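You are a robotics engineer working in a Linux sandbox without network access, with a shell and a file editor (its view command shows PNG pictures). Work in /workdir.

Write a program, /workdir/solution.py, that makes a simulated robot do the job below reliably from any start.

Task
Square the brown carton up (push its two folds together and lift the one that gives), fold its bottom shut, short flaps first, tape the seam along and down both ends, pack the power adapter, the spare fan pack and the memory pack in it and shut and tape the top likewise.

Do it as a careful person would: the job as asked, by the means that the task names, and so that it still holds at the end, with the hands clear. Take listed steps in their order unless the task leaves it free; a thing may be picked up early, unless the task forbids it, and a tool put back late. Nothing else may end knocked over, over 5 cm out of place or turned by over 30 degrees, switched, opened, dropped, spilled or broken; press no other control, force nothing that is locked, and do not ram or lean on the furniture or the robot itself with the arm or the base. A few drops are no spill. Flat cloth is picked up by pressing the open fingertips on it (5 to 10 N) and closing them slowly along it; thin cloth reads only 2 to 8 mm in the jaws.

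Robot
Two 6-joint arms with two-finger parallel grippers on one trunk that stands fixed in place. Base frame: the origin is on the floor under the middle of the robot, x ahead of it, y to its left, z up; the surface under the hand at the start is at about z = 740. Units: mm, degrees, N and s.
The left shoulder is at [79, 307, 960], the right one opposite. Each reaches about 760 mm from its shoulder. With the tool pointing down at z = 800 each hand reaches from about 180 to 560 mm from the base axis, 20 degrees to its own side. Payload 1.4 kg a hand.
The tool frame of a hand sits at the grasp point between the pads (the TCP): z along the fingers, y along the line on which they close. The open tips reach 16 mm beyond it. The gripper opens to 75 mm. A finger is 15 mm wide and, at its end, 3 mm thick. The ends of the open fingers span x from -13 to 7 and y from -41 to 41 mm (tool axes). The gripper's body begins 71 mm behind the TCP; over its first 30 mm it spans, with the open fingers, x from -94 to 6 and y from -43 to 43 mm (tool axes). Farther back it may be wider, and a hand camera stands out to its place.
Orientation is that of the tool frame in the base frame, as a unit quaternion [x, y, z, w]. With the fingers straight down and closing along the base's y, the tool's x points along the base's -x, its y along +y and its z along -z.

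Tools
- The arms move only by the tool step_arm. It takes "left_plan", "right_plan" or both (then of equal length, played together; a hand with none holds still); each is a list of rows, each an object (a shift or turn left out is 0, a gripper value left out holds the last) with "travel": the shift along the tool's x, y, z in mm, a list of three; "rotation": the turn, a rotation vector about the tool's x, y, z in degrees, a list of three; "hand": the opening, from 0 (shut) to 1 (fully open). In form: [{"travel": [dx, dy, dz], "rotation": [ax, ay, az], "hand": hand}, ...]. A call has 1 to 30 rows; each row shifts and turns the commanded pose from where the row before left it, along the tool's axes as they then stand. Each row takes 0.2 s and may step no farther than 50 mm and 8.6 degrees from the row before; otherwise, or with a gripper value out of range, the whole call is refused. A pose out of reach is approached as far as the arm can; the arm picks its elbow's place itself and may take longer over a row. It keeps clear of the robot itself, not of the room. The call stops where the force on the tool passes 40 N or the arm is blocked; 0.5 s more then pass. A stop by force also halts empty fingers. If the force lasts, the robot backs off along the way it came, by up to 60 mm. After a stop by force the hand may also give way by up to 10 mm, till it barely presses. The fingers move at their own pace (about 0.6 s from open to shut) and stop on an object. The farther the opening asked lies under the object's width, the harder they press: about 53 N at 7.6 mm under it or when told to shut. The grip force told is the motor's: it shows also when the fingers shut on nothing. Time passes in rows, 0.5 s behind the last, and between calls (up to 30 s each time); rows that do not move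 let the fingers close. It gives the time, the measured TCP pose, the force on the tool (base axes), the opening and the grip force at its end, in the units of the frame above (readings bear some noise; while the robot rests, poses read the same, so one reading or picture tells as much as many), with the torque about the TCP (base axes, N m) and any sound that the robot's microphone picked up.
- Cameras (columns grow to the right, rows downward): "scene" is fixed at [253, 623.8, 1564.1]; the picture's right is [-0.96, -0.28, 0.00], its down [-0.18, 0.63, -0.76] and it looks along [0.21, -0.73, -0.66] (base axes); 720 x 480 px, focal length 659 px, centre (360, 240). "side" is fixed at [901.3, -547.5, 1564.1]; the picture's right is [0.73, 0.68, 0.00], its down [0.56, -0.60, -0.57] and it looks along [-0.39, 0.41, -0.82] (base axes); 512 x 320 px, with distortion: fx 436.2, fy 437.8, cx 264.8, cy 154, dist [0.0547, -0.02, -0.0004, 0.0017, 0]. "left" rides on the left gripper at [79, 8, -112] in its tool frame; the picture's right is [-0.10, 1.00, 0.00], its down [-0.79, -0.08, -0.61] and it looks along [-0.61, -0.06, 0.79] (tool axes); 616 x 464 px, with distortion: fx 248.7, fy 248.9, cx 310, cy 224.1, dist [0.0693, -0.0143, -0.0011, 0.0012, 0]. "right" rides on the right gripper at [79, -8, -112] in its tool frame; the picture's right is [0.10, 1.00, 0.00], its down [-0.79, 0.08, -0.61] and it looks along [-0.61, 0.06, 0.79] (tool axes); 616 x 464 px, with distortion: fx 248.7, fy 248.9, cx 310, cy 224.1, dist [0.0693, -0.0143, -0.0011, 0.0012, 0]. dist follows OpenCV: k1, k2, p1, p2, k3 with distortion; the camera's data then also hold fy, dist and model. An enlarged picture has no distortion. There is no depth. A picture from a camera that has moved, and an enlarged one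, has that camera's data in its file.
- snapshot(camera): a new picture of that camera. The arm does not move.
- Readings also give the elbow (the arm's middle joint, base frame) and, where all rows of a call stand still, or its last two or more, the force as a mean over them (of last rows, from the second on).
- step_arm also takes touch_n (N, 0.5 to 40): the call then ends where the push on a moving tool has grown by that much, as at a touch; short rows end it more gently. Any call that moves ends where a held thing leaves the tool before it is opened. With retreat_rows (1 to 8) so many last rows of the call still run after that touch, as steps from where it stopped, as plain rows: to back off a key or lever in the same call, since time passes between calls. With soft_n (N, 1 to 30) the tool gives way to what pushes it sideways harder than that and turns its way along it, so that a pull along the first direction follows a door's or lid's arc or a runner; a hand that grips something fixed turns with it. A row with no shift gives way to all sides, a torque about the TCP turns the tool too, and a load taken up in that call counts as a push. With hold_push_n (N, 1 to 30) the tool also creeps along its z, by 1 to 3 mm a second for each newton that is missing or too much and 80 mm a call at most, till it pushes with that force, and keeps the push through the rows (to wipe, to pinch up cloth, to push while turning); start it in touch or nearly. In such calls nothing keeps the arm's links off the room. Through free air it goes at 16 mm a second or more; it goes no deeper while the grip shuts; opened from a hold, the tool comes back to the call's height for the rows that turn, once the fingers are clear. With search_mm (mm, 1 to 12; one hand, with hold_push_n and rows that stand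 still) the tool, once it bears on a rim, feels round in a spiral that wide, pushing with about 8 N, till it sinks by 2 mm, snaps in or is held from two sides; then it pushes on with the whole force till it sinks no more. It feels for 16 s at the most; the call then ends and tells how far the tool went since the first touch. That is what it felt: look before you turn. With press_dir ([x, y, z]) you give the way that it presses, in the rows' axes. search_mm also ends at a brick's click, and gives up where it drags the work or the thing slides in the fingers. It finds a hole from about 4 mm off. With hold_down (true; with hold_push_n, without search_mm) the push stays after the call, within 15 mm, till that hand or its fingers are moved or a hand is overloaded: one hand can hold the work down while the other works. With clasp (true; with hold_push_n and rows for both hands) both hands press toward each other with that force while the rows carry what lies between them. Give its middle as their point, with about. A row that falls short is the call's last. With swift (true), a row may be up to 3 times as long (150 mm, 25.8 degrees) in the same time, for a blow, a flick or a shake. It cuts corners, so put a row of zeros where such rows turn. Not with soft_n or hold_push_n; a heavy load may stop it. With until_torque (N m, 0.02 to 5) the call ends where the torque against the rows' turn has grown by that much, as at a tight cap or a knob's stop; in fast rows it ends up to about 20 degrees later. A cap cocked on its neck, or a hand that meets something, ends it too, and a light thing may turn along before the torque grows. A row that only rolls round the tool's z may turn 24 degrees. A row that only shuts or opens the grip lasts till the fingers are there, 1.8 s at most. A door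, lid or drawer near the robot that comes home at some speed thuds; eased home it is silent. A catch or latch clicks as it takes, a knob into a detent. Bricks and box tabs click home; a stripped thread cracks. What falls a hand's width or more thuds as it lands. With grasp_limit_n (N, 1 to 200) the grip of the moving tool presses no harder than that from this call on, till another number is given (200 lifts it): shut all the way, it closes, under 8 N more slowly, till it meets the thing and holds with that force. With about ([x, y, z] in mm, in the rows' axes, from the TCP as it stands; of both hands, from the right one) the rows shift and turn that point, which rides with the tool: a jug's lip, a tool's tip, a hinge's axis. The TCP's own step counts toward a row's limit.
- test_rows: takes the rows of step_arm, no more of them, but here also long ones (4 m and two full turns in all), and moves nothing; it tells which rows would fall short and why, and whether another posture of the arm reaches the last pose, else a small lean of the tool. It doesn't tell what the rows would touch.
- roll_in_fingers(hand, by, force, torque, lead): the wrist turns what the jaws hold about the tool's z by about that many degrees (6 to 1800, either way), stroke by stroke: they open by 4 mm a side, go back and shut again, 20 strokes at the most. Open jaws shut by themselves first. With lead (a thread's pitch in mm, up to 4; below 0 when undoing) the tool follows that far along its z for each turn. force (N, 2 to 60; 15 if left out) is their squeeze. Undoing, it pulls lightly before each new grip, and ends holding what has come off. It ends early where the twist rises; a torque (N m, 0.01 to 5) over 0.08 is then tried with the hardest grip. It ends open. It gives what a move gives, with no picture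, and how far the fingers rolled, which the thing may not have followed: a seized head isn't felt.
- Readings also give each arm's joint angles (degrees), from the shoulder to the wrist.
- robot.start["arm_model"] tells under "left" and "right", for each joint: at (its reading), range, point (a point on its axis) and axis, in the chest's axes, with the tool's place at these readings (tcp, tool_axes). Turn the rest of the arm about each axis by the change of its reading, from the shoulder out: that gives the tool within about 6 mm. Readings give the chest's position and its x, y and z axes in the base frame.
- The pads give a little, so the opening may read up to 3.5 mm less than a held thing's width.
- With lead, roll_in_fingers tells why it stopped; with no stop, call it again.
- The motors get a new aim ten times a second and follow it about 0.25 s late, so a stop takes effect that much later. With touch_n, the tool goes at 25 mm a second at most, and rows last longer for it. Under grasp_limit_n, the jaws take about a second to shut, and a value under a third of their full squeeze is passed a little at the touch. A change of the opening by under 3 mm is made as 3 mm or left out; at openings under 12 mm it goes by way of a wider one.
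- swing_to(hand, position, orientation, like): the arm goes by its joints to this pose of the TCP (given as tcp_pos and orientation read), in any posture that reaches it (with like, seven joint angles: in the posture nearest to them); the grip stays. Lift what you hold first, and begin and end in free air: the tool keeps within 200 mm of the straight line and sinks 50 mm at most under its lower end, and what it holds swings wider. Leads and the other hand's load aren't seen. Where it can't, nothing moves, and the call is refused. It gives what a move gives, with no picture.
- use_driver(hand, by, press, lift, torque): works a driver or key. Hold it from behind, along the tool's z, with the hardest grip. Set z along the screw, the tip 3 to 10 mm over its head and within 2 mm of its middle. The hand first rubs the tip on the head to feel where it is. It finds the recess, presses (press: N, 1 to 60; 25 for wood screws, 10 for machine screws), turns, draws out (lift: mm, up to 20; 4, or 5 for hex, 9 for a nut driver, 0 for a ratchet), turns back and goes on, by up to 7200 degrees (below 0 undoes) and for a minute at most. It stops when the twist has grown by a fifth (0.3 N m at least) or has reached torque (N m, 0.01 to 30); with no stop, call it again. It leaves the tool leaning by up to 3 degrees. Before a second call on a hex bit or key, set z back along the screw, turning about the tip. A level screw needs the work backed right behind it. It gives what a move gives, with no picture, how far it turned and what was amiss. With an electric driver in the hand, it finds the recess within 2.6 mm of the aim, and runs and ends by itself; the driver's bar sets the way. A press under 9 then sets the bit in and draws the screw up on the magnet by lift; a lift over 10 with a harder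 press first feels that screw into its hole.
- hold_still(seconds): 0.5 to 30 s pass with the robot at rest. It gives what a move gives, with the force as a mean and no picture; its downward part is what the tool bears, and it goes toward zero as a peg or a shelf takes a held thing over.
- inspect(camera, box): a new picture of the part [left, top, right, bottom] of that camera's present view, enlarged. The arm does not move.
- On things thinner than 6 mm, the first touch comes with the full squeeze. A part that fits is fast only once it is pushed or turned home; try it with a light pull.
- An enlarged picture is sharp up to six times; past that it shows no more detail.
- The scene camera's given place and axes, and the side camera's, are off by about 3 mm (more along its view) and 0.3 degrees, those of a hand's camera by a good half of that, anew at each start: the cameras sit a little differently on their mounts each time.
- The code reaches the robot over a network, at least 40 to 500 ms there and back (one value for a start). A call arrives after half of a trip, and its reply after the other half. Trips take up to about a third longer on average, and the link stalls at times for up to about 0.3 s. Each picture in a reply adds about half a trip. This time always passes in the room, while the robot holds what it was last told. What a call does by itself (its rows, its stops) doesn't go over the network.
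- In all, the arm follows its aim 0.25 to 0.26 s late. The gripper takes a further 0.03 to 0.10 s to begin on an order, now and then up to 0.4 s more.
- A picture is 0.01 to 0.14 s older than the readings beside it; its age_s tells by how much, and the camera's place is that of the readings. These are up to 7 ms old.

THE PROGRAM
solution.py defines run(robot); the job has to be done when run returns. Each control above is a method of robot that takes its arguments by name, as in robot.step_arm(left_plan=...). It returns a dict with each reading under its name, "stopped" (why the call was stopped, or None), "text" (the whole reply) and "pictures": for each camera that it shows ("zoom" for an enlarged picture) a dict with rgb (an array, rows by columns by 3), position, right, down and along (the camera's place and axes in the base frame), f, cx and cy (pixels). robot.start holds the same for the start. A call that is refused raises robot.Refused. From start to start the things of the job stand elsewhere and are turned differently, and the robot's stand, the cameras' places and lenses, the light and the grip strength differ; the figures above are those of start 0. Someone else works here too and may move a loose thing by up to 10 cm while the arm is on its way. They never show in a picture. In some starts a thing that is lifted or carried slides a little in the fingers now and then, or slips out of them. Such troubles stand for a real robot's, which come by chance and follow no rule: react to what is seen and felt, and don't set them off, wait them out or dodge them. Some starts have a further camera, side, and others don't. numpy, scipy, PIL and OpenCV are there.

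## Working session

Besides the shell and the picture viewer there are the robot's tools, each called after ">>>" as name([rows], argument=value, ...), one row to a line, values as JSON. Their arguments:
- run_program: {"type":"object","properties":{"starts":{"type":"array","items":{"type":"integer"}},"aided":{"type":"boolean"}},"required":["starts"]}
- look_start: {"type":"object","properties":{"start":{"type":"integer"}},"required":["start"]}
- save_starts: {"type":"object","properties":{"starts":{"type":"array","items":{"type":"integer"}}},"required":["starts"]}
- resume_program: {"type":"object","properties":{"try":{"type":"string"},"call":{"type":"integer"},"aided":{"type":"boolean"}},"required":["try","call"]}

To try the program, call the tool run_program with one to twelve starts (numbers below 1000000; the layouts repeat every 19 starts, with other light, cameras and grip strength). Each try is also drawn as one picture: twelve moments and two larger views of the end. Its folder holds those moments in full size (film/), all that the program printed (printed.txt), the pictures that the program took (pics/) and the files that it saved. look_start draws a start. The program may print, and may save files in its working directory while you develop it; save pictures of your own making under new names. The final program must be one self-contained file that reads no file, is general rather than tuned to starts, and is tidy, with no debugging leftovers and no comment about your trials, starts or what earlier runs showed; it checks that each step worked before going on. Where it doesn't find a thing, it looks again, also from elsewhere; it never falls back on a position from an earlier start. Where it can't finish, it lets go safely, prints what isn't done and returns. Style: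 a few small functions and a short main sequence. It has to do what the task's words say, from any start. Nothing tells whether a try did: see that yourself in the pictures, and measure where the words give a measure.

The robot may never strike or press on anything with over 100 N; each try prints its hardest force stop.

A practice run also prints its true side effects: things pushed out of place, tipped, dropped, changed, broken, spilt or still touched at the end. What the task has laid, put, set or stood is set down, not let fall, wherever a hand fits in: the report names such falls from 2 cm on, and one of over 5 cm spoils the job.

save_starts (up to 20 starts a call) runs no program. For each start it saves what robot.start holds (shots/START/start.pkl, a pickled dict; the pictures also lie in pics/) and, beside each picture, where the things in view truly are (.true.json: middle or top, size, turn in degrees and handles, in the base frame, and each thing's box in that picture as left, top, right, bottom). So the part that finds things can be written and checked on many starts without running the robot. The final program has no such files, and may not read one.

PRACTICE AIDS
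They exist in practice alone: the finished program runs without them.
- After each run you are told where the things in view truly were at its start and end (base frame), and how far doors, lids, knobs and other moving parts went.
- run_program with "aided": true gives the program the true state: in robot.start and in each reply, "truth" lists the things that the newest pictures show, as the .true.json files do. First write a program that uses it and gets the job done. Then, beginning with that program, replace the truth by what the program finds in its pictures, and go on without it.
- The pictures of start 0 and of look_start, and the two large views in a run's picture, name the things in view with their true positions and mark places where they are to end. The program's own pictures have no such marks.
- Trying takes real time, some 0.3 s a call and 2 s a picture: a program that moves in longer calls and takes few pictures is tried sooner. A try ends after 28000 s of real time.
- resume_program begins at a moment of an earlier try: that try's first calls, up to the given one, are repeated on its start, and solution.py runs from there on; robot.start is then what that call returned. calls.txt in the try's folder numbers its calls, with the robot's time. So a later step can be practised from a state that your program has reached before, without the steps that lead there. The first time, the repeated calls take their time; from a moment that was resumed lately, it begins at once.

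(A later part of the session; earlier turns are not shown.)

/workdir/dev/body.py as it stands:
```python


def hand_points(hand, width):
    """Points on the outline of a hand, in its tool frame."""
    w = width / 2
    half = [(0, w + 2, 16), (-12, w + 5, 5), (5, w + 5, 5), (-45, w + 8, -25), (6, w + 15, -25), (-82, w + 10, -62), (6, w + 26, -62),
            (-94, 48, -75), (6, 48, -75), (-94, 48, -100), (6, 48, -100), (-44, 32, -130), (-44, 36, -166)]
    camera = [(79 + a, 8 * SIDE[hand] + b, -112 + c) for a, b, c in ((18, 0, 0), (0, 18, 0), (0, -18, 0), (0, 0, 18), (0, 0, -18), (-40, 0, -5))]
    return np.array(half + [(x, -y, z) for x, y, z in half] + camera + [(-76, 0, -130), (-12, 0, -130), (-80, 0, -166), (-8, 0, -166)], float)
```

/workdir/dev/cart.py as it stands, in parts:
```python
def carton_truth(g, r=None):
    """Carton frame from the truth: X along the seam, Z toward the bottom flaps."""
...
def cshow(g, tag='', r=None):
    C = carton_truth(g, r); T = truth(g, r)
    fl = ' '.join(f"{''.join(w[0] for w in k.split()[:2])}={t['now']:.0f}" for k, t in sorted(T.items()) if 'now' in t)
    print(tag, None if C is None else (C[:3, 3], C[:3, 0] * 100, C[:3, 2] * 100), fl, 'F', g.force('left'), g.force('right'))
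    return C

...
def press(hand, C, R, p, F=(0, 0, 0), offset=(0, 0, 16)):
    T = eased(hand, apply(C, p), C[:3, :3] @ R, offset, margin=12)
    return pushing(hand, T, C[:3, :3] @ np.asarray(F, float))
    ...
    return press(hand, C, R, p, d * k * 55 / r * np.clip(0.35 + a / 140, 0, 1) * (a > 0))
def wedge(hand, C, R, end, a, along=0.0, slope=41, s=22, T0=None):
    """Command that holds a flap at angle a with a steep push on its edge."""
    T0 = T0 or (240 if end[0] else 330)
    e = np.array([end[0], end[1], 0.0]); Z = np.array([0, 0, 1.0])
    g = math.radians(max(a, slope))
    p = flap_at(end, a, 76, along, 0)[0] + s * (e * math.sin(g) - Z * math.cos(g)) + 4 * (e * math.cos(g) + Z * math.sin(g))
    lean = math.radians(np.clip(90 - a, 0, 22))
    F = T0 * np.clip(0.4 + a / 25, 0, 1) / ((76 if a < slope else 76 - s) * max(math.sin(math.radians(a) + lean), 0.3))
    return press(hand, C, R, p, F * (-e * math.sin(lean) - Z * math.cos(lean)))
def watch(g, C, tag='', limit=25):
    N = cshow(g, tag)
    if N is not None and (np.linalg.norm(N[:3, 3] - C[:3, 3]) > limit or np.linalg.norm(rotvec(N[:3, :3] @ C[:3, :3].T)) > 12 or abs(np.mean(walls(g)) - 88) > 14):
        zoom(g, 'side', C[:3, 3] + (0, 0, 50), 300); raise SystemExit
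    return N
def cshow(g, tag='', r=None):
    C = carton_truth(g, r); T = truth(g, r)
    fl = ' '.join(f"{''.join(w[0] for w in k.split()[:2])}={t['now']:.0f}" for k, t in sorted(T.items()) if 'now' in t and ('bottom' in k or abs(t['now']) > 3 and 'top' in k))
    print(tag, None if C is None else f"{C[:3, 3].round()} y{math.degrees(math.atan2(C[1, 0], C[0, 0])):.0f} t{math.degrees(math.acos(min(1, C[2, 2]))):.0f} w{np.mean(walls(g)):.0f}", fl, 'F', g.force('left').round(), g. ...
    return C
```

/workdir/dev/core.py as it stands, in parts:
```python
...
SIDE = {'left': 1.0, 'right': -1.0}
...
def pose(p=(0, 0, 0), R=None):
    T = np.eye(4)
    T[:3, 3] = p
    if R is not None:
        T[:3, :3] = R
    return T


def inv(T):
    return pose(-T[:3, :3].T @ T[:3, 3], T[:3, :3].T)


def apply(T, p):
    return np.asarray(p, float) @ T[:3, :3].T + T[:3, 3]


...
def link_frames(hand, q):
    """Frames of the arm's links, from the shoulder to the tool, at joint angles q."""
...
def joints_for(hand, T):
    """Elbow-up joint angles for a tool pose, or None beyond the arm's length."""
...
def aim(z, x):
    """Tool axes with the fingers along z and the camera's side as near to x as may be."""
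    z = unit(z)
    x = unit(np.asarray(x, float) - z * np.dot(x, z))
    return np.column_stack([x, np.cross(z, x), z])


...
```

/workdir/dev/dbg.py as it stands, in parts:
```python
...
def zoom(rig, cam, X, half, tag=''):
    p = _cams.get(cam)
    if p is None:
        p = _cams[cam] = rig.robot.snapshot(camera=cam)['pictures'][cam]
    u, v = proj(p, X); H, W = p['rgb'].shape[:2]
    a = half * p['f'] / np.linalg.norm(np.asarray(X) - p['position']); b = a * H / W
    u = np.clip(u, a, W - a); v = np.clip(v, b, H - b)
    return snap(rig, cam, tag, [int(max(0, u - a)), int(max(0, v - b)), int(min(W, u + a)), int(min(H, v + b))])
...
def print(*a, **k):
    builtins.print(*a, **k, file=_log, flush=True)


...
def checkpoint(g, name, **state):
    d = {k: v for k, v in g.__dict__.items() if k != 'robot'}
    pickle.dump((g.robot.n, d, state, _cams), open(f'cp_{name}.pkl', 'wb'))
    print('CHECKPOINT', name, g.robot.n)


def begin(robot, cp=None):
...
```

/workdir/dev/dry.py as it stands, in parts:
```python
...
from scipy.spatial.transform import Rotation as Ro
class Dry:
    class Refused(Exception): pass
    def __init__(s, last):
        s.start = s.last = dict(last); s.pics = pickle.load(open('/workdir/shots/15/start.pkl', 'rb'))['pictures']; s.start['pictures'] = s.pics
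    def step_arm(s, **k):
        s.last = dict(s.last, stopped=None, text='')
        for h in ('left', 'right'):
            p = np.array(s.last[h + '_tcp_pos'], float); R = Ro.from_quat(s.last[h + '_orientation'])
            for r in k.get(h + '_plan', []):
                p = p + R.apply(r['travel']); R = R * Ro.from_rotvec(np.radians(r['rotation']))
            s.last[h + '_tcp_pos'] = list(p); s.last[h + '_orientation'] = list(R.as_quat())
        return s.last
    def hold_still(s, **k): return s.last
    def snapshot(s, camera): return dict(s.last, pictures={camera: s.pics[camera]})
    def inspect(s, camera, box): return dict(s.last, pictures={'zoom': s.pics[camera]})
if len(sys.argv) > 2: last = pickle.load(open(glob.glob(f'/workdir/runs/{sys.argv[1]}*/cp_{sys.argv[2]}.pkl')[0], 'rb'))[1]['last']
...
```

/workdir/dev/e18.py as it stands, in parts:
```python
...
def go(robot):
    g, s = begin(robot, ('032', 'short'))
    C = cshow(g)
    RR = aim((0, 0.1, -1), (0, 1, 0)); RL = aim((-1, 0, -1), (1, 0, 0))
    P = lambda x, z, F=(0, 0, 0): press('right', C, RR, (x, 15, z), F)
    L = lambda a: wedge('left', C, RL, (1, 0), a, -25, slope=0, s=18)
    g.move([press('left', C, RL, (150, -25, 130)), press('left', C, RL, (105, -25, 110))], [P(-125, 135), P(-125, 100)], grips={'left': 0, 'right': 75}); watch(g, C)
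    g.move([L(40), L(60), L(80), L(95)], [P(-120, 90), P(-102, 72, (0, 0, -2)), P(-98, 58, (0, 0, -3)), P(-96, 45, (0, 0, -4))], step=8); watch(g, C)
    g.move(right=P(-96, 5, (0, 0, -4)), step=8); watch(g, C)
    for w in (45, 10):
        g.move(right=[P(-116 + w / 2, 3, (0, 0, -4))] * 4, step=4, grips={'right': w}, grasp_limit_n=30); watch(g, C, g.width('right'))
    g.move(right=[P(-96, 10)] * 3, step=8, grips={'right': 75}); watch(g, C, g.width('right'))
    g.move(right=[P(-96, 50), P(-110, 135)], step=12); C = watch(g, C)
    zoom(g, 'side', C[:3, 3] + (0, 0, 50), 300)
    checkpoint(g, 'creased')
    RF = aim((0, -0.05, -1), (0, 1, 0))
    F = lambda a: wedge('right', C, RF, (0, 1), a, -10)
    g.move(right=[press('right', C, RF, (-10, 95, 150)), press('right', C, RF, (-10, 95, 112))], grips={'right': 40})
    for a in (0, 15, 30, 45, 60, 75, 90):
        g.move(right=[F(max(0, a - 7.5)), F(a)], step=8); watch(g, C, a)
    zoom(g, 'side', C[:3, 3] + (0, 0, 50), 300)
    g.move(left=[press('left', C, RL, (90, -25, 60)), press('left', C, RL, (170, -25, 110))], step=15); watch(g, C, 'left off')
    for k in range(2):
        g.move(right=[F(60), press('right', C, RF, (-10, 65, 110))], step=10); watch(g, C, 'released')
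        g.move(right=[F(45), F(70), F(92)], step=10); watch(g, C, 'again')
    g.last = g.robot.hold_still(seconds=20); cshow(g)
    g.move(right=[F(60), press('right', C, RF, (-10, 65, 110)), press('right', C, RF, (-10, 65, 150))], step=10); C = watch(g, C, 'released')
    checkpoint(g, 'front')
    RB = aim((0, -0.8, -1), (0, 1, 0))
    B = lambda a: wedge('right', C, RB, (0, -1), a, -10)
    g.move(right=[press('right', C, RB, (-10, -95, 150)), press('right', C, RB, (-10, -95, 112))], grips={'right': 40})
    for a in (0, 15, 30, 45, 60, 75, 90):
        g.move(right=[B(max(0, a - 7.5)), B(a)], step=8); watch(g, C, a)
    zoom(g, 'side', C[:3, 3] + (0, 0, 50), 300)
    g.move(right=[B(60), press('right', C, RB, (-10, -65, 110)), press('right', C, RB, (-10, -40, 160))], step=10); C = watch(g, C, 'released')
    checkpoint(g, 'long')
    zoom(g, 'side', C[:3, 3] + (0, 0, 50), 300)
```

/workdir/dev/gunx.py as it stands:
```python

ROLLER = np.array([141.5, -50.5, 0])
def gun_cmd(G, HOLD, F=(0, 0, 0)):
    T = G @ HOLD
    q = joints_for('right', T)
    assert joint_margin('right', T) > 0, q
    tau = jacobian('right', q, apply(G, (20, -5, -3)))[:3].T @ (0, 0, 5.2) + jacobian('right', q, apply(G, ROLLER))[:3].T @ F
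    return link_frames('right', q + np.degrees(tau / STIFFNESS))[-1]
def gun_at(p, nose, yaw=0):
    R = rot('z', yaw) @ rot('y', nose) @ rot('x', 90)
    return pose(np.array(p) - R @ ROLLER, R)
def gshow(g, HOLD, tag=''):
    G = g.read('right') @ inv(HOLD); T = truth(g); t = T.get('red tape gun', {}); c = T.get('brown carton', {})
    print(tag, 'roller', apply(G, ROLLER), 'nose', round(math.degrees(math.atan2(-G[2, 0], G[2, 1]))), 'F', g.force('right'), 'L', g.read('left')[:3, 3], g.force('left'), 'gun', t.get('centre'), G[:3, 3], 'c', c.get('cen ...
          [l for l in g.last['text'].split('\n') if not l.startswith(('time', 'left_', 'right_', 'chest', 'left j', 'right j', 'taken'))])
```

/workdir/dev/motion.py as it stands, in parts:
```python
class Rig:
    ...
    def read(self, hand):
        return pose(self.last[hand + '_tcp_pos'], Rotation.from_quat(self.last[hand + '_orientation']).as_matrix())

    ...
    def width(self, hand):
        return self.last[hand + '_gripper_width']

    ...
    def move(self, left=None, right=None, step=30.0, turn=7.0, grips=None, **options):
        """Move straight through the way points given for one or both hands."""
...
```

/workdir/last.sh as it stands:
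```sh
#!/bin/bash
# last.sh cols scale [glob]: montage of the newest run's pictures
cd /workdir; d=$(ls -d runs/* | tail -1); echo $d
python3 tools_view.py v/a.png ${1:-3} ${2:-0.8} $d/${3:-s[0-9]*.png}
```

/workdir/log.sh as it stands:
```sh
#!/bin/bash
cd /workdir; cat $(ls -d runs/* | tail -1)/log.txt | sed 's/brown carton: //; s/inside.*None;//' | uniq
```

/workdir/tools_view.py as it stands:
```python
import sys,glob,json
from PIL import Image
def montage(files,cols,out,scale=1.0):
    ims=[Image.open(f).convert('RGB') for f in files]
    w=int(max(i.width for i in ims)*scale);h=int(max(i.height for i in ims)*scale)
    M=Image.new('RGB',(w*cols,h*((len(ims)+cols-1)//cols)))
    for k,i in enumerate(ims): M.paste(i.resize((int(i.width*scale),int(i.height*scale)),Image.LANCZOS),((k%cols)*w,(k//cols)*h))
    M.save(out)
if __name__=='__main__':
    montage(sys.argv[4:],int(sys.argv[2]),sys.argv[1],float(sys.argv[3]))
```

View /workdir/v/a.png

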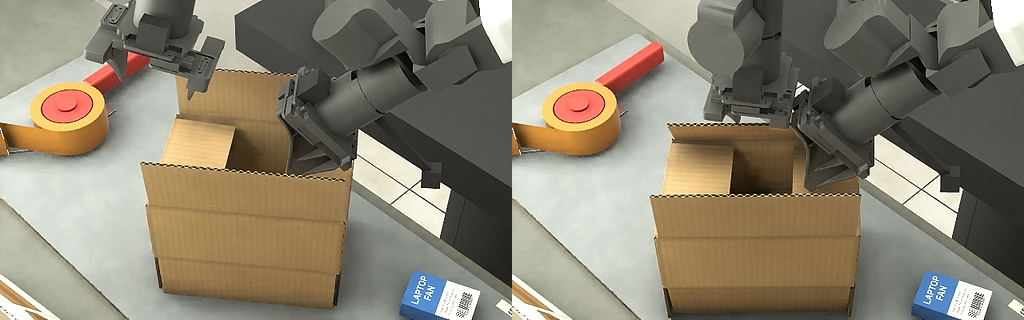

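```bash
cd /workdir/dev; python3 - <<'EOF'
s=open('cart.py').read()
s=s.replace("def wedge(hand, C, R, end, a, along=0.0, slope=41, s=22, T0=None):","def wedge(hand, C, R, end, a, along=0.0, slope=41, s=22, T0=None, lean=22):").replace("np.clip(90 - a, 0, 22)","np.clip(90 - a, 0, lean)").replace("(240 if end[0] else 330)","(240 if end[0] else 420)")
open('cart.py','w').write(s)
s=open('e18.py').read()
a=s.index("    g.move([press('left'"); b=s.index("    RF = aim")
s=s[:a]+s[b:]
s=s.replace("('032', 'short')","('033', 'creased')").replace("RF = aim((0, -0.05, -1)","RF = aim((0, 0.25, -1)").replace("(0, 1), a, -10)","(0, 1), a, -5, slope=58, s=np.interp(a, (0, 45, 80), (24, 34, 20)), lean=13)")
s=s.replace("RB = aim((0, -0.8, -1)","RB = aim((0, -1.5, -1)").replace("(0, -1), a, -10)","(0, -1), a, -5, slope=56, s=np.interp(a, (0, 45, 80), (24, 34, 20)), lean=13)").replace(", 112))",", 122))").replace("-10, 95,","-5, 97,").replace("-10, -95,","-5, -97,")
open('e19.py','w').write(s)
EOF
./mk.sh core.py motion.py dbg.py body.py cart.py gunx.py plan.py e19.py; python3 dry.py 033 creased
```

```text
dry ok
```

>>> resume_program(try="033_start15", call=80, aided=true)

```text
start 15: the program ran to its end; ended at 179 s after 11 calls; force stops 0; side effects: parcel front bottom is still touched; picture: runs/034_start15/film.png
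truly, at the start (base frame, mm): brown carton middle [375.0, -129.0, 750.0], turned -90.0 degrees; power adapter middle [526.0, 106.0, 763.0], turned -71.0 degrees; brown carton inside top [335.0, -129.0, 826.0], turned -90.0 degrees; spare fan pack middle [302.0, 67.0, 761.0], turned -155.0 degrees; memory pack middle [420.0, 240.0, 757.0], turned -104.0 degrees; brown carton back wall middle [375.0, -279.0, 759.0], turned to 178.0 degrees (shut 90.0, open 0.0); grey work board middle [405.0, -204.0, 744.0], turned -90.0 degrees; brown carton back bottom flap middle [292.0, -279.0, 759.0], turned to 0.0 degrees (shut 90.0, open 0.0); brown carton right wall middle [375.0, -314.0, 752.0], turned to 2.0 degrees (shut 90.0, open 0.0); brown carton back top flap middle [459.0, -278.0, 759.0], turned to 0.0 degrees (shut 90.0, open 0.0); brown carton right bottom flap middle [296.0, -314.0, 752.0], turned to -0.0 degrees (shut 90.0, open 0.0); brown carton left wall middle [375.0, -94.0, 756.0], turned to 2.0 degrees (shut 90.0, open 0.0); brown carton front bottom flap middle [291.0, -129.0, 750.0], turned to 0.0 degrees (shut 90.0, open 0.0); brown carton right top flap middle [455.0, -313.0, 752.0], turned to -0.0 degrees (shut 90.0, open 0.0); brown carton front top flap middle [459.0, -128.0, 750.0], turned to 0.0 degrees (shut 90.0, open 0.0); brown carton left bottom flap middle [295.0, -94.0, 756.0], turned to 0.0 degrees (shut 90.0, open 0.0)
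truly, at the end (base frame, mm): brown carton middle [377.0, -150.0, 869.0], turned -46.0 degrees; power adapter middle [526.0, 106.0, 763.0], turned -71.0 degrees; brown carton inside top [433.0, -97.0, 909.0], turned -46.0 degrees; spare fan pack middle [300.0, 85.0, 761.0], turned -158.0 degrees; memory pack middle [420.0, 241.0, 757.0], turned -104.0 degrees; brown carton front bottom flap middle [397.0, -131.0, 942.0], turned to 45.4 degrees (shut 90.0, open 0.0); brown carton left bottom flap middle [381.0, -40.0, 915.0], turned to 84.4 degrees (shut 90.0, open 0.0); brown carton right bottom flap middle [481.0, -149.0, 909.0], turned to 92.5 degrees (shut 90.0, open 0.0); brown carton left wall middle [354.0, -14.0, 869.0], turned to 92.1 degrees (shut 90.0, open 0.0); brown carton front top flap middle [376.0, -151.0, 786.0], turned to -1.8 degrees (shut 90.0, open 0.0); brown carton right wall middle [508.0, -176.0, 869.0], turned to 92.1 degrees (shut 90.0, open 0.0); brown carton back bottom flap middle [487.0, -37.0, 953.0], turned to -6.0 degrees (shut 90.0, open 0.0); brown carton back wall middle [484.0, -40.0, 869.0], turned to 87.9 degrees (shut 90.0, open 0.0); brown carton left top flap middle [354.0, -14.0, 789.0], turned to 1.1 degrees (shut 90.0, open 0.0); brown carton right top flap middle [508.0, -176.0, 789.0], turned to -0.0 degrees (shut 90.0, open 0.0); grey work board middle [405.0, -204.0, 744.0], turned -90.0 degrees
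truly, parts that move: brown carton back wall turns from 90 (shut) to 0 (open) degrees: 178 at the start, 87.9 to 178 on the way, 87.9 at the end; brown carton back bottom flap turns from 90 (shut) to 0 (open) degrees: 0 at the start, -8.1 to 0 on the way, -6 at the end; brown carton right wall turns from 90 (shut) to 0 (open) degrees: 2 at the start, 2 to 92.1 on the way, 92.1 at the end; brown carton back top flap turns from 90 (shut) to 0 (open) degrees: 0 at the start, 0 to 9.9 on the way, 8.6 at the end; brown carton right bottom flap turns from 90 (shut) to 0 (open) degrees: -0 at the start, -0 to 170.3 on the way, 92.5 at the end; brown carton left wall turns from 90 (shut) to 0 (open) degrees: 2 at the start, 2 to 92.1 on the way, 92.1 at the end; brown carton front bottom flap turns from 90 (shut) to 0 (open) degrees: 0 at the start, 0 to 45.4 on the way, 45.4 at the end; brown carton right top flap turns from 90 (shut) to 0 (open) degrees: -0 at the start, -0 to -0 on the way, -0 at the end
```

```bash
cd /workdir; ./log.sh | sed 's/array//g; s/  */ /g'; ./last.sh 3 1.0
```

```text
 [ 401. -137. 869.] y129 t0 w88 bb=-6 fb=0 lb=92 rb=93 F [0. 0. 1.] [-1. -1. -1.]
0 [ 401. -137. 869.] y129 t0 w88 bb=-6 fb=2 lb=92 rb=93 F [ 0. -1. 1.] [-2. -1. 5.]
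15 [ 404. -135. 869.] y129 t0 w88 bb=-6 bt=4 fb=12 lb=92 rb=93 F [0. 0. 1.] [-2. -2. 10.]
30 [ 405. -134. 869.] y129 t0 w88 bb=-6 bt=5 fb=18 lb=92 rb=93 F [0. 0. 0.] [-3. -3. 9.]
45 [ 405. -134. 869.] y129 t0 w88 bb=-6 bt=5 fb=24 lb=99 rb=93 F [ 3. 1. -1.] [-3. -5. 13.]
60 [ 407. -131. 869.] y129 t0 w87 bb=-6 bt=7 fb=36 lb=116 rb=93 F [ 7. 1. -4.] [-8. -6. 15.]
75 [ 412. -128. 869.] y129 t0 w87 bb=-6 bt=10 fb=39 lb=123 rb=93 F [ 8. 1. -5.] [-8. -5. 13.]
90 [ 409. -129. 869.] y130 t0 w87 bb=-6 bt=9 fb=42 lb=136 rb=93 F [ 8. 1. -8.] [-8. -4. 17.]
left off [430. -95. 869.] y134 t0 w92 bb=-6 fb=45 lb=84 rb=92 F [ 1. -1. 1.] [-2. -1. 8.]
ABORT
runs/034_start15
```

View /workdir/v/a.png

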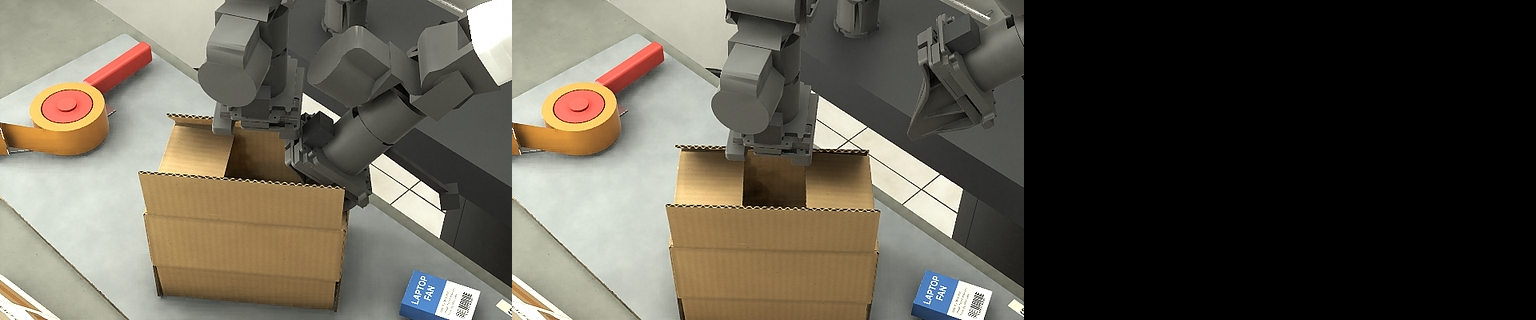

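```bash
cd /workdir/dev; cat > geom.py <<'EOF'
"""Offline point clouds of the arms, for clearance checks."""
exec(open('/workdir/dev/core.py').read())
from scipy.spatial import cKDTree
def _box(lo, hi, n=12):
    g = np.stack(np.meshgrid(*[np.linspace(a, b, max(2, int((b - a) / n) + 1)) for a, b in zip(lo, hi)]), -1).reshape(-1, 3)
    return g[((g == lo) | (g == hi)).any(1)]
def _rod(a, b, r, n=12):
    a, b = np.array(a, float), np.array(b, float); R = aim(b - a, (0.3, 0.5, 0.81))
    return np.array([a + t * (b - a) + r * (R[:, 0] * math.cos(u) + R[:, 1] * math.sin(u)) for t in np.linspace(0, 1, max(2, int(np.linalg.norm(b - a) / n))) for u in np.linspace(0, 6.28, max(4, int(6.28 * r / n)), endpoint=False)])
_c = {}
def hand_cloud(hand, width):
    k = hand, round(width / 5)
    if k not in _c:
        w = width / 2; f = []
        for t in np.linspace(0, 1, 9):
            for x in np.linspace(-4 - 78 * t, 4 + 2 * t, 2 + int(7 * t)):
                f += [(x, s * (w + y), 16 - 78 * t) for s in (1, -1) for y in (0, 3 + 23 * t)]
        _c[k] = np.vstack([f, _box((-94, -48, -101), (6, 48, -71)), _rod((-44, 0, -100), (-44, 0, -170), 33), _box((64, 8 * SIDE[hand] - 15, -127), (94, 8 * SIDE[hand] + 15, -97)), _rod((-10, 0, -130), (70, 8 * SIDE[hand], -115), 6)])
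    return _c[k]
def arm_cloud(hand, T, width):
    pts = [apply(T, hand_cloud(hand, width))]
    q = joints_for(hand, T)
    if q is not None:
        f = link_frames(hand, q); o = [F[:3, 3] for F in f]
        pts += [_rod(o[3], o[2], 38, 20), _rod(o[2], apply(f[1], (-60, 0, 0)), 30, 20), _rod(o[3] - 35 * f[3][:3, 0], o[3] + 35 * f[3][:3, 0], 33, 20), _rod(o[2] - 40 * f[2][:3, 1], o[2] + 40 * f[2][:3, 1], 33, 20)]
    return np.vstack(pts)
def gap(A, B): return cKDTree(A).query(B)[0].min()
EOF
python3 - <<'EOF'
s=open('/workdir/dev/dry.py').read()
s=s.replace("class Dry:","sys.path.insert(0,'/workdir/dev'); import geom\nclass Dry:\n    n = 0")
s=s.replace("""                p = p + R.apply(r['travel']);""","""                if 'hand' in r: s.last[h + '_gripper_width'] = 75 * r['hand']
                p = p + R.apply(r['travel']);""")
s=s.replace("""list(R.as_quat())
""","""list(R.as_quat())
        s.n += 1; P = [geom.arm_cloud(h, geom.pose(s.last[h + '_tcp_pos'], Ro.from_quat(s.last[h + '_orientation']).as_matrix()), s.last[h + '_gripper_width']) for h in ('left', 'right')]
        d = geom.gap(*P)
        if d < 25: print('call', s.n, 'arms', round(d), 'apart')
""")
open('/workdir/dev/dry.py','w').write(s)
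EOF
python3 dry.py 033 creased; sed -i 's/a, -5, slope/a, -45, slope/; s/(-5, 97/(-45, 97/g; s/(-5, -97/(-45, -97/g; s/(-10, /(-45, /g' e19.py
python3 - <<'EOF'
s=open('/workdir/dev/e19.py').read()
s=s.replace("""    zoom(g, 'side', C[:3, 3] + (0, 0, 50), 300)
    g.move(left=[press('left', C, RL, (90, -25, 60)), press('left', C, RL, (170, -25, 110))], step=15); watch(g, C, 'left off')
""","""        if a == 75: g.move(left=[press('left', C, RL, (75, -25, 60)), press('left', C, RL, (170, -25, 110))], step=15); watch(g, C, 'left off')
    zoom(g, 'side', C[:3, 3] + (0, 0, 50), 300)
""")
open('/workdir/dev/e19.py','w').write(s)
EOF
./mk.sh core.py motion.py dbg.py body.py cart.py gunx.py plan.py e19.py; echo; python3 dry.py 033 creased
```

```text
call 1 arms 5 apart
call 2 arms 4 apart
call 3 arms 3 apart
call 4 arms 5 apart
call 5 arms 3 apart
call 6 arms 3 apart
call 7 arms 3 apart
call 8 arms 3 apart
dry ok

call 2 arms 18 apart
call 3 arms 15 apart
call 6 arms 24 apart
call 7 arms 20 apart
dry ok
```

>>> resume_program(try="033_start15", call=80, aided=true)

```text
start 15: the program ran to its end; ended at 177 s after 9 calls; force stops 0; side effects: parcel front bottom is still touched; picture: runs/035_start15/film.png
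truly, at the start (base frame, mm): brown carton middle [375.0, -129.0, 750.0], turned -90.0 degrees; power adapter middle [526.0, 106.0, 763.0], turned -71.0 degrees; brown carton inside top [335.0, -129.0, 826.0], turned -90.0 degrees; spare fan pack middle [302.0, 67.0, 761.0], turned -155.0 degrees; memory pack middle [420.0, 240.0, 757.0], turned -104.0 degrees; brown carton back wall middle [375.0, -279.0, 759.0], turned to 178.0 degrees (shut 90.0, open 0.0); grey work board middle [405.0, -204.0, 744.0], turned -90.0 degrees; brown carton back bottom flap middle [292.0, -279.0, 759.0], turned to 0.0 degrees (shut 90.0, open 0.0); brown carton right wall middle [375.0, -314.0, 752.0], turned to 2.0 degrees (shut 90.0, open 0.0); brown carton back top flap middle [459.0, -278.0, 759.0], turned to 0.0 degrees (shut 90.0, open 0.0); brown carton right bottom flap middle [296.0, -314.0, 752.0], turned to -0.0 degrees (shut 90.0, open 0.0); brown carton left wall middle [375.0, -94.0, 756.0], turned to 2.0 degrees (shut 90.0, open 0.0); brown carton front bottom flap middle [291.0, -129.0, 750.0], turned to 0.0 degrees (shut 90.0, open 0.0); brown carton right top flap middle [455.0, -313.0, 752.0], turned to -0.0 degrees (shut 90.0, open 0.0); brown carton front top flap middle [459.0, -128.0, 750.0], turned to 0.0 degrees (shut 90.0, open 0.0); brown carton left bottom flap middle [295.0, -94.0, 756.0], turned to 0.0 degrees (shut 90.0, open 0.0)
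truly, at the end (base frame, mm): brown carton middle [383.0, -164.0, 869.0], turned -41.0 degrees; power adapter middle [526.0, 106.0, 763.0], turned -71.0 degrees; brown carton inside top [434.0, -107.0, 909.0], turned -41.0 degrees; spare fan pack middle [300.0, 85.0, 761.0], turned -158.0 degrees; memory pack middle [420.0, 241.0, 757.0], turned -104.0 degrees; brown carton front bottom flap middle [401.0, -144.0, 942.0], turned to 45.2 degrees (shut 90.0, open 0.0); brown carton right bottom flap middle [493.0, -156.0, 909.0], turned to 92.5 degrees (shut 90.0, open 0.0); brown carton left bottom flap middle [380.0, -61.0, 912.0], turned to 88.6 degrees (shut 90.0, open 0.0); brown carton right wall middle [521.0, -183.0, 869.0], turned to 87.4 degrees (shut 90.0, open 0.0); brown carton left wall middle [353.0, -35.0, 869.0], turned to 87.4 degrees (shut 90.0, open 0.0); brown carton back bottom flap middle [492.0, -50.0, 953.0], turned to -6.0 degrees (shut 90.0, open 0.0); brown carton front top flap middle [383.0, -165.0, 786.0], turned to -1.1 degrees (shut 90.0, open 0.0); brown carton back wall middle [490.0, -53.0, 869.0], turned to 92.6 degrees (shut 90.0, open 0.0); brown carton right top flap middle [520.0, -183.0, 789.0], turned to -0.0 degrees (shut 90.0, open 0.0); grey work board middle [405.0, -204.0, 744.0], turned -90.0 degrees; brown carton back top flap middle [487.0, -56.0, 786.0], turned to 5.2 degrees (shut 90.0, open 0.0)
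truly, parts that move: brown carton back wall turns from 90 (shut) to 0 (open) degrees: 178 at the start, 91.7 to 178 on the way, 92.6 at the end; brown carton back bottom flap turns from 90 (shut) to 0 (open) degrees: 0 at the start, -6.2 to 0 on the way, -6 at the end; brown carton right wall turns from 90 (shut) to 0 (open) degrees: 2 at the start, 2 to 88.3 on the way, 87.4 at the end; brown carton back top flap turns from 90 (shut) to 0 (open) degrees: 0 at the start, 0 to 8.7 on the way, 5.2 at the end; brown carton right bottom flap turns from 90 (shut) to 0 (open) degrees: -0 at the start, -0 to 92.8 on the way, 92.5 at the end; brown carton left wall turns from 90 (shut) to 0 (open) degrees: 2 at the start, 2 to 88.3 on the way, 87.4 at the end; brown carton front bottom flap turns from 90 (shut) to 0 (open) degrees: 0 at the start, 0 to 48.4 on the way, 45.2 at the end; brown carton right top flap turns from 90 (shut) to 0 (open) degrees: -0 at the start, -0 to -0 on the way, -0 at the end
```

```bash
cd /workdir; ./log.sh | sed 's/array//g; s/  */ /g'; ./last.sh 3 1.0
```

```text
 [ 401. -137. 869.] y129 t0 w88 bb=-6 fb=0 lb=92 rb=93 F [0. 0. 1.] [-1. -1. -1.]
0 [ 401. -137. 869.] y129 t0 w88 bb=-6 fb=3 lb=92 rb=93 F [ 0. -1. 1.] [-1. -1. 9.]
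15 [ 404. -135. 869.] y129 t0 w88 bb=-6 bt=4 fb=16 lb=92 rb=93 F [0. 0. 1.] [-3. -4. 11.]
30 [ 404. -135. 869.] y129 t0 w88 bb=-6 bt=4 fb=22 lb=92 rb=93 F [-0. 0. 1.] [-3. -1. 7.]
45 [ 409. -130. 869.] y130 t0 w87 bb=-6 bt=8 fb=36 lb=91 rb=92 F [ 1. -1. 0.] [-3. -2. 4.]
60 [ 410. -130. 869.] y130 t0 w87 bb=-6 bt=8 fb=41 lb=92 rb=92 F [ 0. 1. -0.] [-5. -4. 7.]
75 [ 411. -129. 869.] y130 t0 w87 bb=-6 bt=9 fb=48 lb=91 rb=92 F [3. 2. 2.] [-7. -6. 8.]
left off [ 436. -110. 869.] y139 t0 w87 bb=-6 bt=5 fb=45 lb=89 rb=92 F [ 0. -2. 1.] [-4. -4. 5.]
ABORT
runs/035_start15
```

View /workdir/v/a.png

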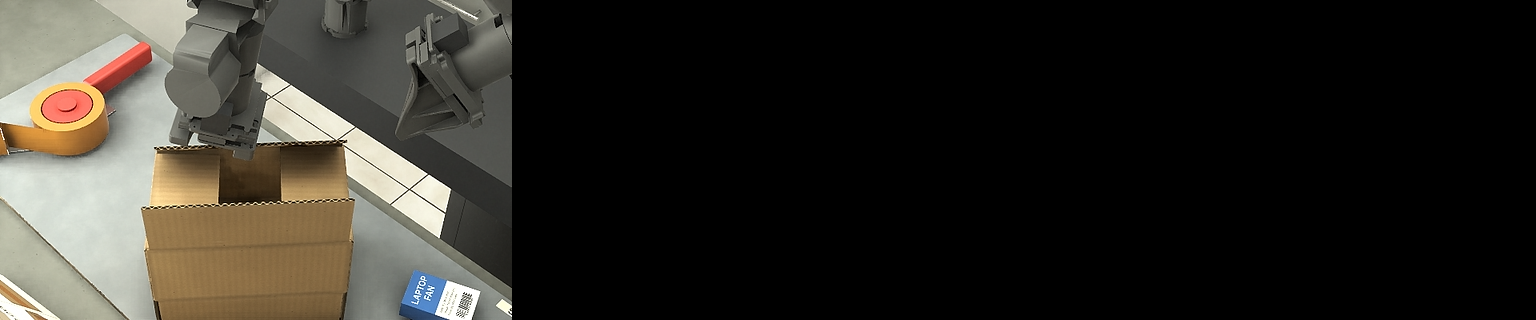

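```bash
cd /workdir; python3 tools_view.py v/a.png 2 1.0 runs/005_start1/s0[6-9]*.png
```

```text
(no output)
```

View /workdir/v/a.png

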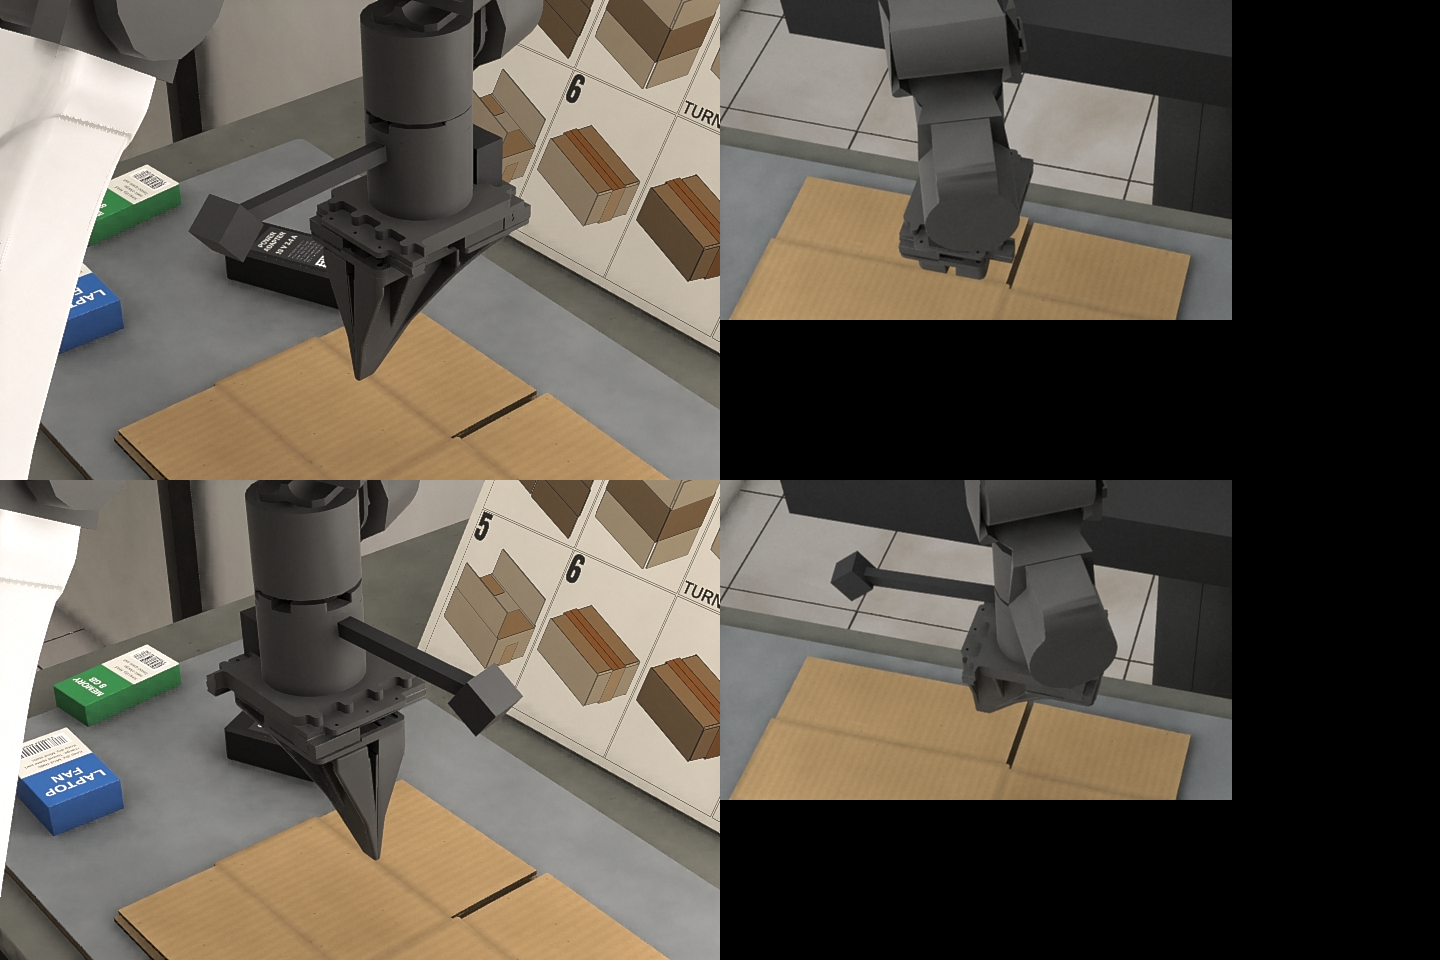

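```bash
cd /workdir/dev; python3 - <<'EOF'
s=open('/workdir/dev/e19.py').read()
s=s.replace("slope=58, s=np.interp(a, (0, 45, 80), (24, 34, 20)), lean=13","slope=45, s=13, lean=18, T0=460").replace("slope=56, s=np.interp(a, (0, 45, 80), (24, 34, 20)), lean=13","slope=56, s=15, lean=16, T0=460")
s=s.replace("watch(g, C, a)","watch(g, C, (a, tip(g)))").replace("if a == 75","if a == 90")
s=s.replace("def go(","def tip(g, h='right'):\n    N = carton_truth(g)\n    return apply(inv(N) @ g.read(h), (0, 0, 16)).round().tolist() if N is not None else None\ndef go(")
open('/workdir/dev/e19.py','w').write(s)
EOF
./mk.sh core.py motion.py dbg.py body.py cart.py gunx.py plan.py e19.py; python3 dry.py 033 creased
```

```text
call 2 arms 18 apart
call 3 arms 22 apart
call 4 arms 14 apart
call 5 arms 11 apart
dry ok
```

>>> resume_program(try="033_start15", call=80, aided=true)

```text
start 15: the program ran to its end; ended at 173 s after 7 calls; force stops 0; side effects: parcel left bottom is still touched; parcel front bottom is still touched; picture: runs/036_start15/film.png
truly, at the start (base frame, mm): brown carton middle [375.0, -129.0, 750.0], turned -90.0 degrees; power adapter middle [526.0, 106.0, 763.0], turned -71.0 degrees; brown carton inside top [335.0, -129.0, 826.0], turned -90.0 degrees; spare fan pack middle [302.0, 67.0, 761.0], turned -155.0 degrees; memory pack middle [420.0, 240.0, 757.0], turned -104.0 degrees; brown carton back wall middle [375.0, -279.0, 759.0], turned to 178.0 degrees (shut 90.0, open 0.0); grey work board middle [405.0, -204.0, 744.0], turned -90.0 degrees; brown carton back bottom flap middle [292.0, -279.0, 759.0], turned to 0.0 degrees (shut 90.0, open 0.0); brown carton right wall middle [375.0, -314.0, 752.0], turned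 to 2.0 degrees (shut 90.0, open 0.0); brown carton back top flap middle [459.0, -278.0, 759.0], turned to 0.0 degrees (shut 90.0, open 0.0); brown carton right bottom flap middle [296.0, -314.0, 752.0], turned to -0.0 degrees (shut 90.0, open 0.0); brown carton left wall middle [375.0, -94.0, 756.0], turned to 2.0 degrees (shut 90.0, open 0.0); brown carton front bottom flap middle [291.0, -129.0, 750.0], turned to 0.0 degrees (shut 90.0, open 0.0); brown carton right top flap middle [455.0, -313.0, 752.0], turned to -0.0 degrees (shut 90.0, open 0.0); brown carton front top flap middle [459.0, -128.0, 750.0], turned to 0.0 degrees (shut 90.0, open 0.0); brown carton left bottom flap middle [295.0, -94.0, 756.0], turned to 0.0 degrees (shut 90.0, open 0.0)
truly, at the end (base frame, mm): brown carton middle [370.0, -178.0, 869.0], turned -43.0 degrees; power adapter middle [526.0, 106.0, 763.0], turned -71.0 degrees; brown carton inside top [423.0, -122.0, 909.0], turned -43.0 degrees; spare fan pack middle [300.0, 85.0, 761.0], turned -158.0 degrees; memory pack middle [420.0, 241.0, 757.0], turned -104.0 degrees; brown carton left bottom flap middle [371.0, -75.0, 910.0], turned to 91.7 degrees (shut 90.0, open 0.0); brown carton front bottom flap middle [386.0, -161.0, 946.0], turned to 36.7 degrees (shut 90.0, open 0.0); brown carton left wall middle [345.0, -47.0, 869.0], turned to 87.4 degrees (shut 90.0, open 0.0); brown carton right bottom flap middle [480.0, -174.0, 909.0], turned to 92.5 degrees (shut 90.0, open 0.0); brown carton back bottom flap middle [484.0, -68.0, 952.0], turned to -6.1 degrees (shut 90.0, open 0.0); brown carton back wall middle [481.0, -71.0, 869.0], turned to 92.6 degrees (shut 90.0, open 0.0); brown carton right wall middle [507.0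, -201.0, 869.0], turned to 87.4 degrees (shut 90.0, open 0.0); brown carton left top flap middle [345.0, -48.0, 789.0], turned to 1.1 degrees (shut 90.0, open 0.0); brown carton back top flap middle [477.0, -75.0, 785.0], turned to 8.4 degrees (shut 90.0, open 0.0); brown carton front top flap middle [370.0, -178.0, 786.0], turned to 0.1 degrees (shut 90.0, open 0.0); brown carton right top flap middle [506.0, -201.0, 789.0], turned to -0.0 degrees (shut 90.0, open 0.0)
truly, parts that move: brown carton back wall turns from 90 (shut) to 0 (open) degrees: 178 at the start, 91.7 to 178 on the way, 92.6 at the end; brown carton back bottom flap turns from 90 (shut) to 0 (open) degrees: 0 at the start, -6.2 to 0 on the way, -6.1 at the end; brown carton right wall turns from 90 (shut) to 0 (open) degrees: 2 at the start, 2 to 88.3 on the way, 87.4 at the end; brown carton back top flap turns from 90 (shut) to 0 (open) degrees: 0 at the start, 0 to 9 on the way, 8.4 at the end; brown carton right bottom flap turns from 90 (shut) to 0 (open) degrees: -0 at the start, -0 to 92.8 on the way, 92.5 at the end; brown carton left wall turns from 90 (shut) to 0 (open) degrees: 2 at the start, 2 to 88.3 on the way, 87.4 at the end; brown carton front bottom flap turns from 90 (shut) to 0 (open) degrees: 0 at the start, 0 to 37.9 on the way, 36.7 at the end; brown carton right top flap turns from 90 (shut) to 0 (open) degrees: -0 at the start, -0 to -0 on the way, -0 at the end
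```

```bash
cd /workdir; ./log.sh | sed 's/array//g; s/  */ /g'; ./last.sh 3 1.0
```

```text
 [ 401. -137. 869.] y129 t0 w88 bb=-6 fb=0 lb=92 rb=93 F [0. 0. 1.] [-1. -1. -1.]
(0, [-44.0, 82.0, 114.0]) [ 402. -136. 869.] y129 t0 w88 bb=-6 fb=7 lb=92 rb=93 F [ 0. -1. 1.] [-3. -2. 7.]
(15, [-43.0, 71.0, 110.0]) [ 407. -132. 869.] y129 t0 w88 bb=-6 bt=7 fb=16 ft=-4 lb=92 rb=93 F [0. 0. 1.] [-3. -3. 7.]
(30, [-42.0, 54.0, 100.0]) [ 409. -130. 869.] y129 t0 w88 bb=-6 bt=9 fb=32 lb=91 rb=93 F [-0. 0. 1.] [-4. -2. 5.]
(45, [-34.0, 58.0, 88.0]) [ 419. -127. 869.] y133 t0 w87 bb=-6 bt=8 fb=38 lb=92 rb=92 F [-0. 1. 0.] [-4. -2. 6.]
(60, [-28.0, 62.0, 80.0]) [ 425. -125. 869.] y137 t0 w87 bb=-6 bt=8 fb=37 lb=92 rb=92 F [ 0. 0. -0.] [-5. -3. 6.]
ABORT
runs/036_start15
```

View /workdir/v/a.png

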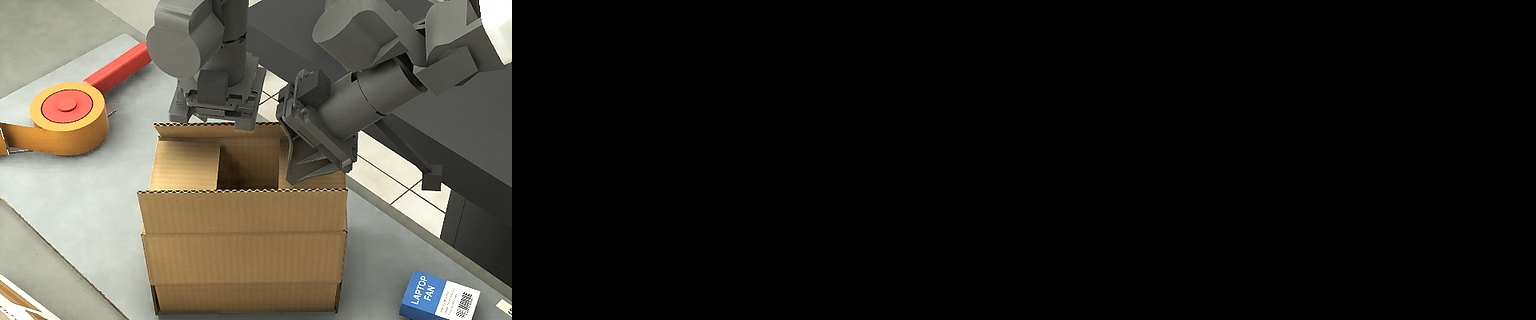

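```bash
cd /workdir/dev; cat > e20.py <<'EOF'
def run(robot):
    try: go(robot)
    except SystemExit: print('ABORT')
def tip(g, h='right'):
    N = carton_truth(g)
    return apply(inv(N) @ g.read(h), (0, 0, 16)).round().tolist() if N is not None else None
def go(robot):
    g, s = begin(robot, ('032', 'short'))
    C = cshow(g)
    RR = aim((0, 0.0, -1), (0, 1, 0))
    P = lambda x, z, F=(0, 0, 0): press('right', C, RR, (x, 22, z), F)
    g.move(right=[P(0, 150), P(125, 140), P(125, 105)], grips={'right': 75}); watch(g, C)
    g.move(right=[P(120, 90), P(102, 72, (0, 0, -2)), P(98, 58, (0, 0, -3)), P(96, 45, (0, 0, -4))], step=8); watch(g, C)
    g.move(right=P(96, 5, (0, 0, -4)), step=8); watch(g, C)
    for w in (45, 10):
        g.move(right=[P(116 - w / 2, 3, (0, 0, -4))] * 4, step=4, grips={'right': w}, grasp_limit_n=30); watch(g, C, g.width('right'))
    g.move(right=[P(96, 10)] * 3, step=8, grips={'right': 75}); watch(g, C, g.width('right'))
    g.move(right=[P(96, 50), P(100, 145)], step=12); C = watch(g, C)
    RH = aim((0, -0.3, -1), (0, 1, 0))
    H = lambda a: wedge('right', C, RH, (-1, 0), a, -22, slope=0, s=18)
    g.move(right=[press('right', C, RH, (-95, -22, 140)), press('right', C, RH, (-95, -22, 110))], grips={'right': 0})
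    g.move(right=[H(40), H(60), H(80), H(95)], step=8); C = watch(g, C)
    checkpoint(g, 'creased')
    for e in (1, -1):
        R = aim((-0.8, 0.45 * e, -0.38), (0, 0, -1))
        F = lambda a: wedge('left', C, R, (0, e), a, 55, slope=60, s=20, lean=16, T0=420)
        g.move(left=[press('left', C, R, (150, 60 * e, 150)), press('left', C, R, (55, 97 * e, 150)), press('left', C, R, (55, 97 * e, 125))], grips={'left': 0})
        for a in (0, 15, 30, 45, 60, 75, 90):
            g.move(left=[F(max(0, a - 7.5)), F(a)], step=8); watch(g, C, (a, tip(g, 'left')))
        zoom(g, 'side', C[:3, 3] + (0, 0, 50), 300)
        if e > 0:
            g.move(right=[press('right', C, RH, (-60, -22, 150)), press('right', C, RH, (-160, 60, 150))]); watch(g, C, 'right off')
        for k in range(2 * (e > 0)):
            g.move(left=[F(60), press('left', C, R, (55, 50 * e, 115))], step=10); watch(g, C, 'released')
            g.move(left=[F(50), F(70), F(92)], step=10); watch(g, C, 'again')
            if k: g.last = g.robot.hold_still(seconds=20); cshow(g)
        g.move(left=[F(60), press('left', C, R, (55, 50 * e, 115)), press('left', C, R, (100, 40 * e, 150))], step=10); C = watch(g, C, 'released')
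        checkpoint(g, f'long{e}')
    zoom(g, 'side', C[:3, 3] + (0, 0, 50), 300)
EOF
./mk.sh core.py motion.py dbg.py body.py cart.py gunx.py plan.py e20.py; python3 dry.py 032 short
```

```text
call 1 arms 19 apart
dry ok
```

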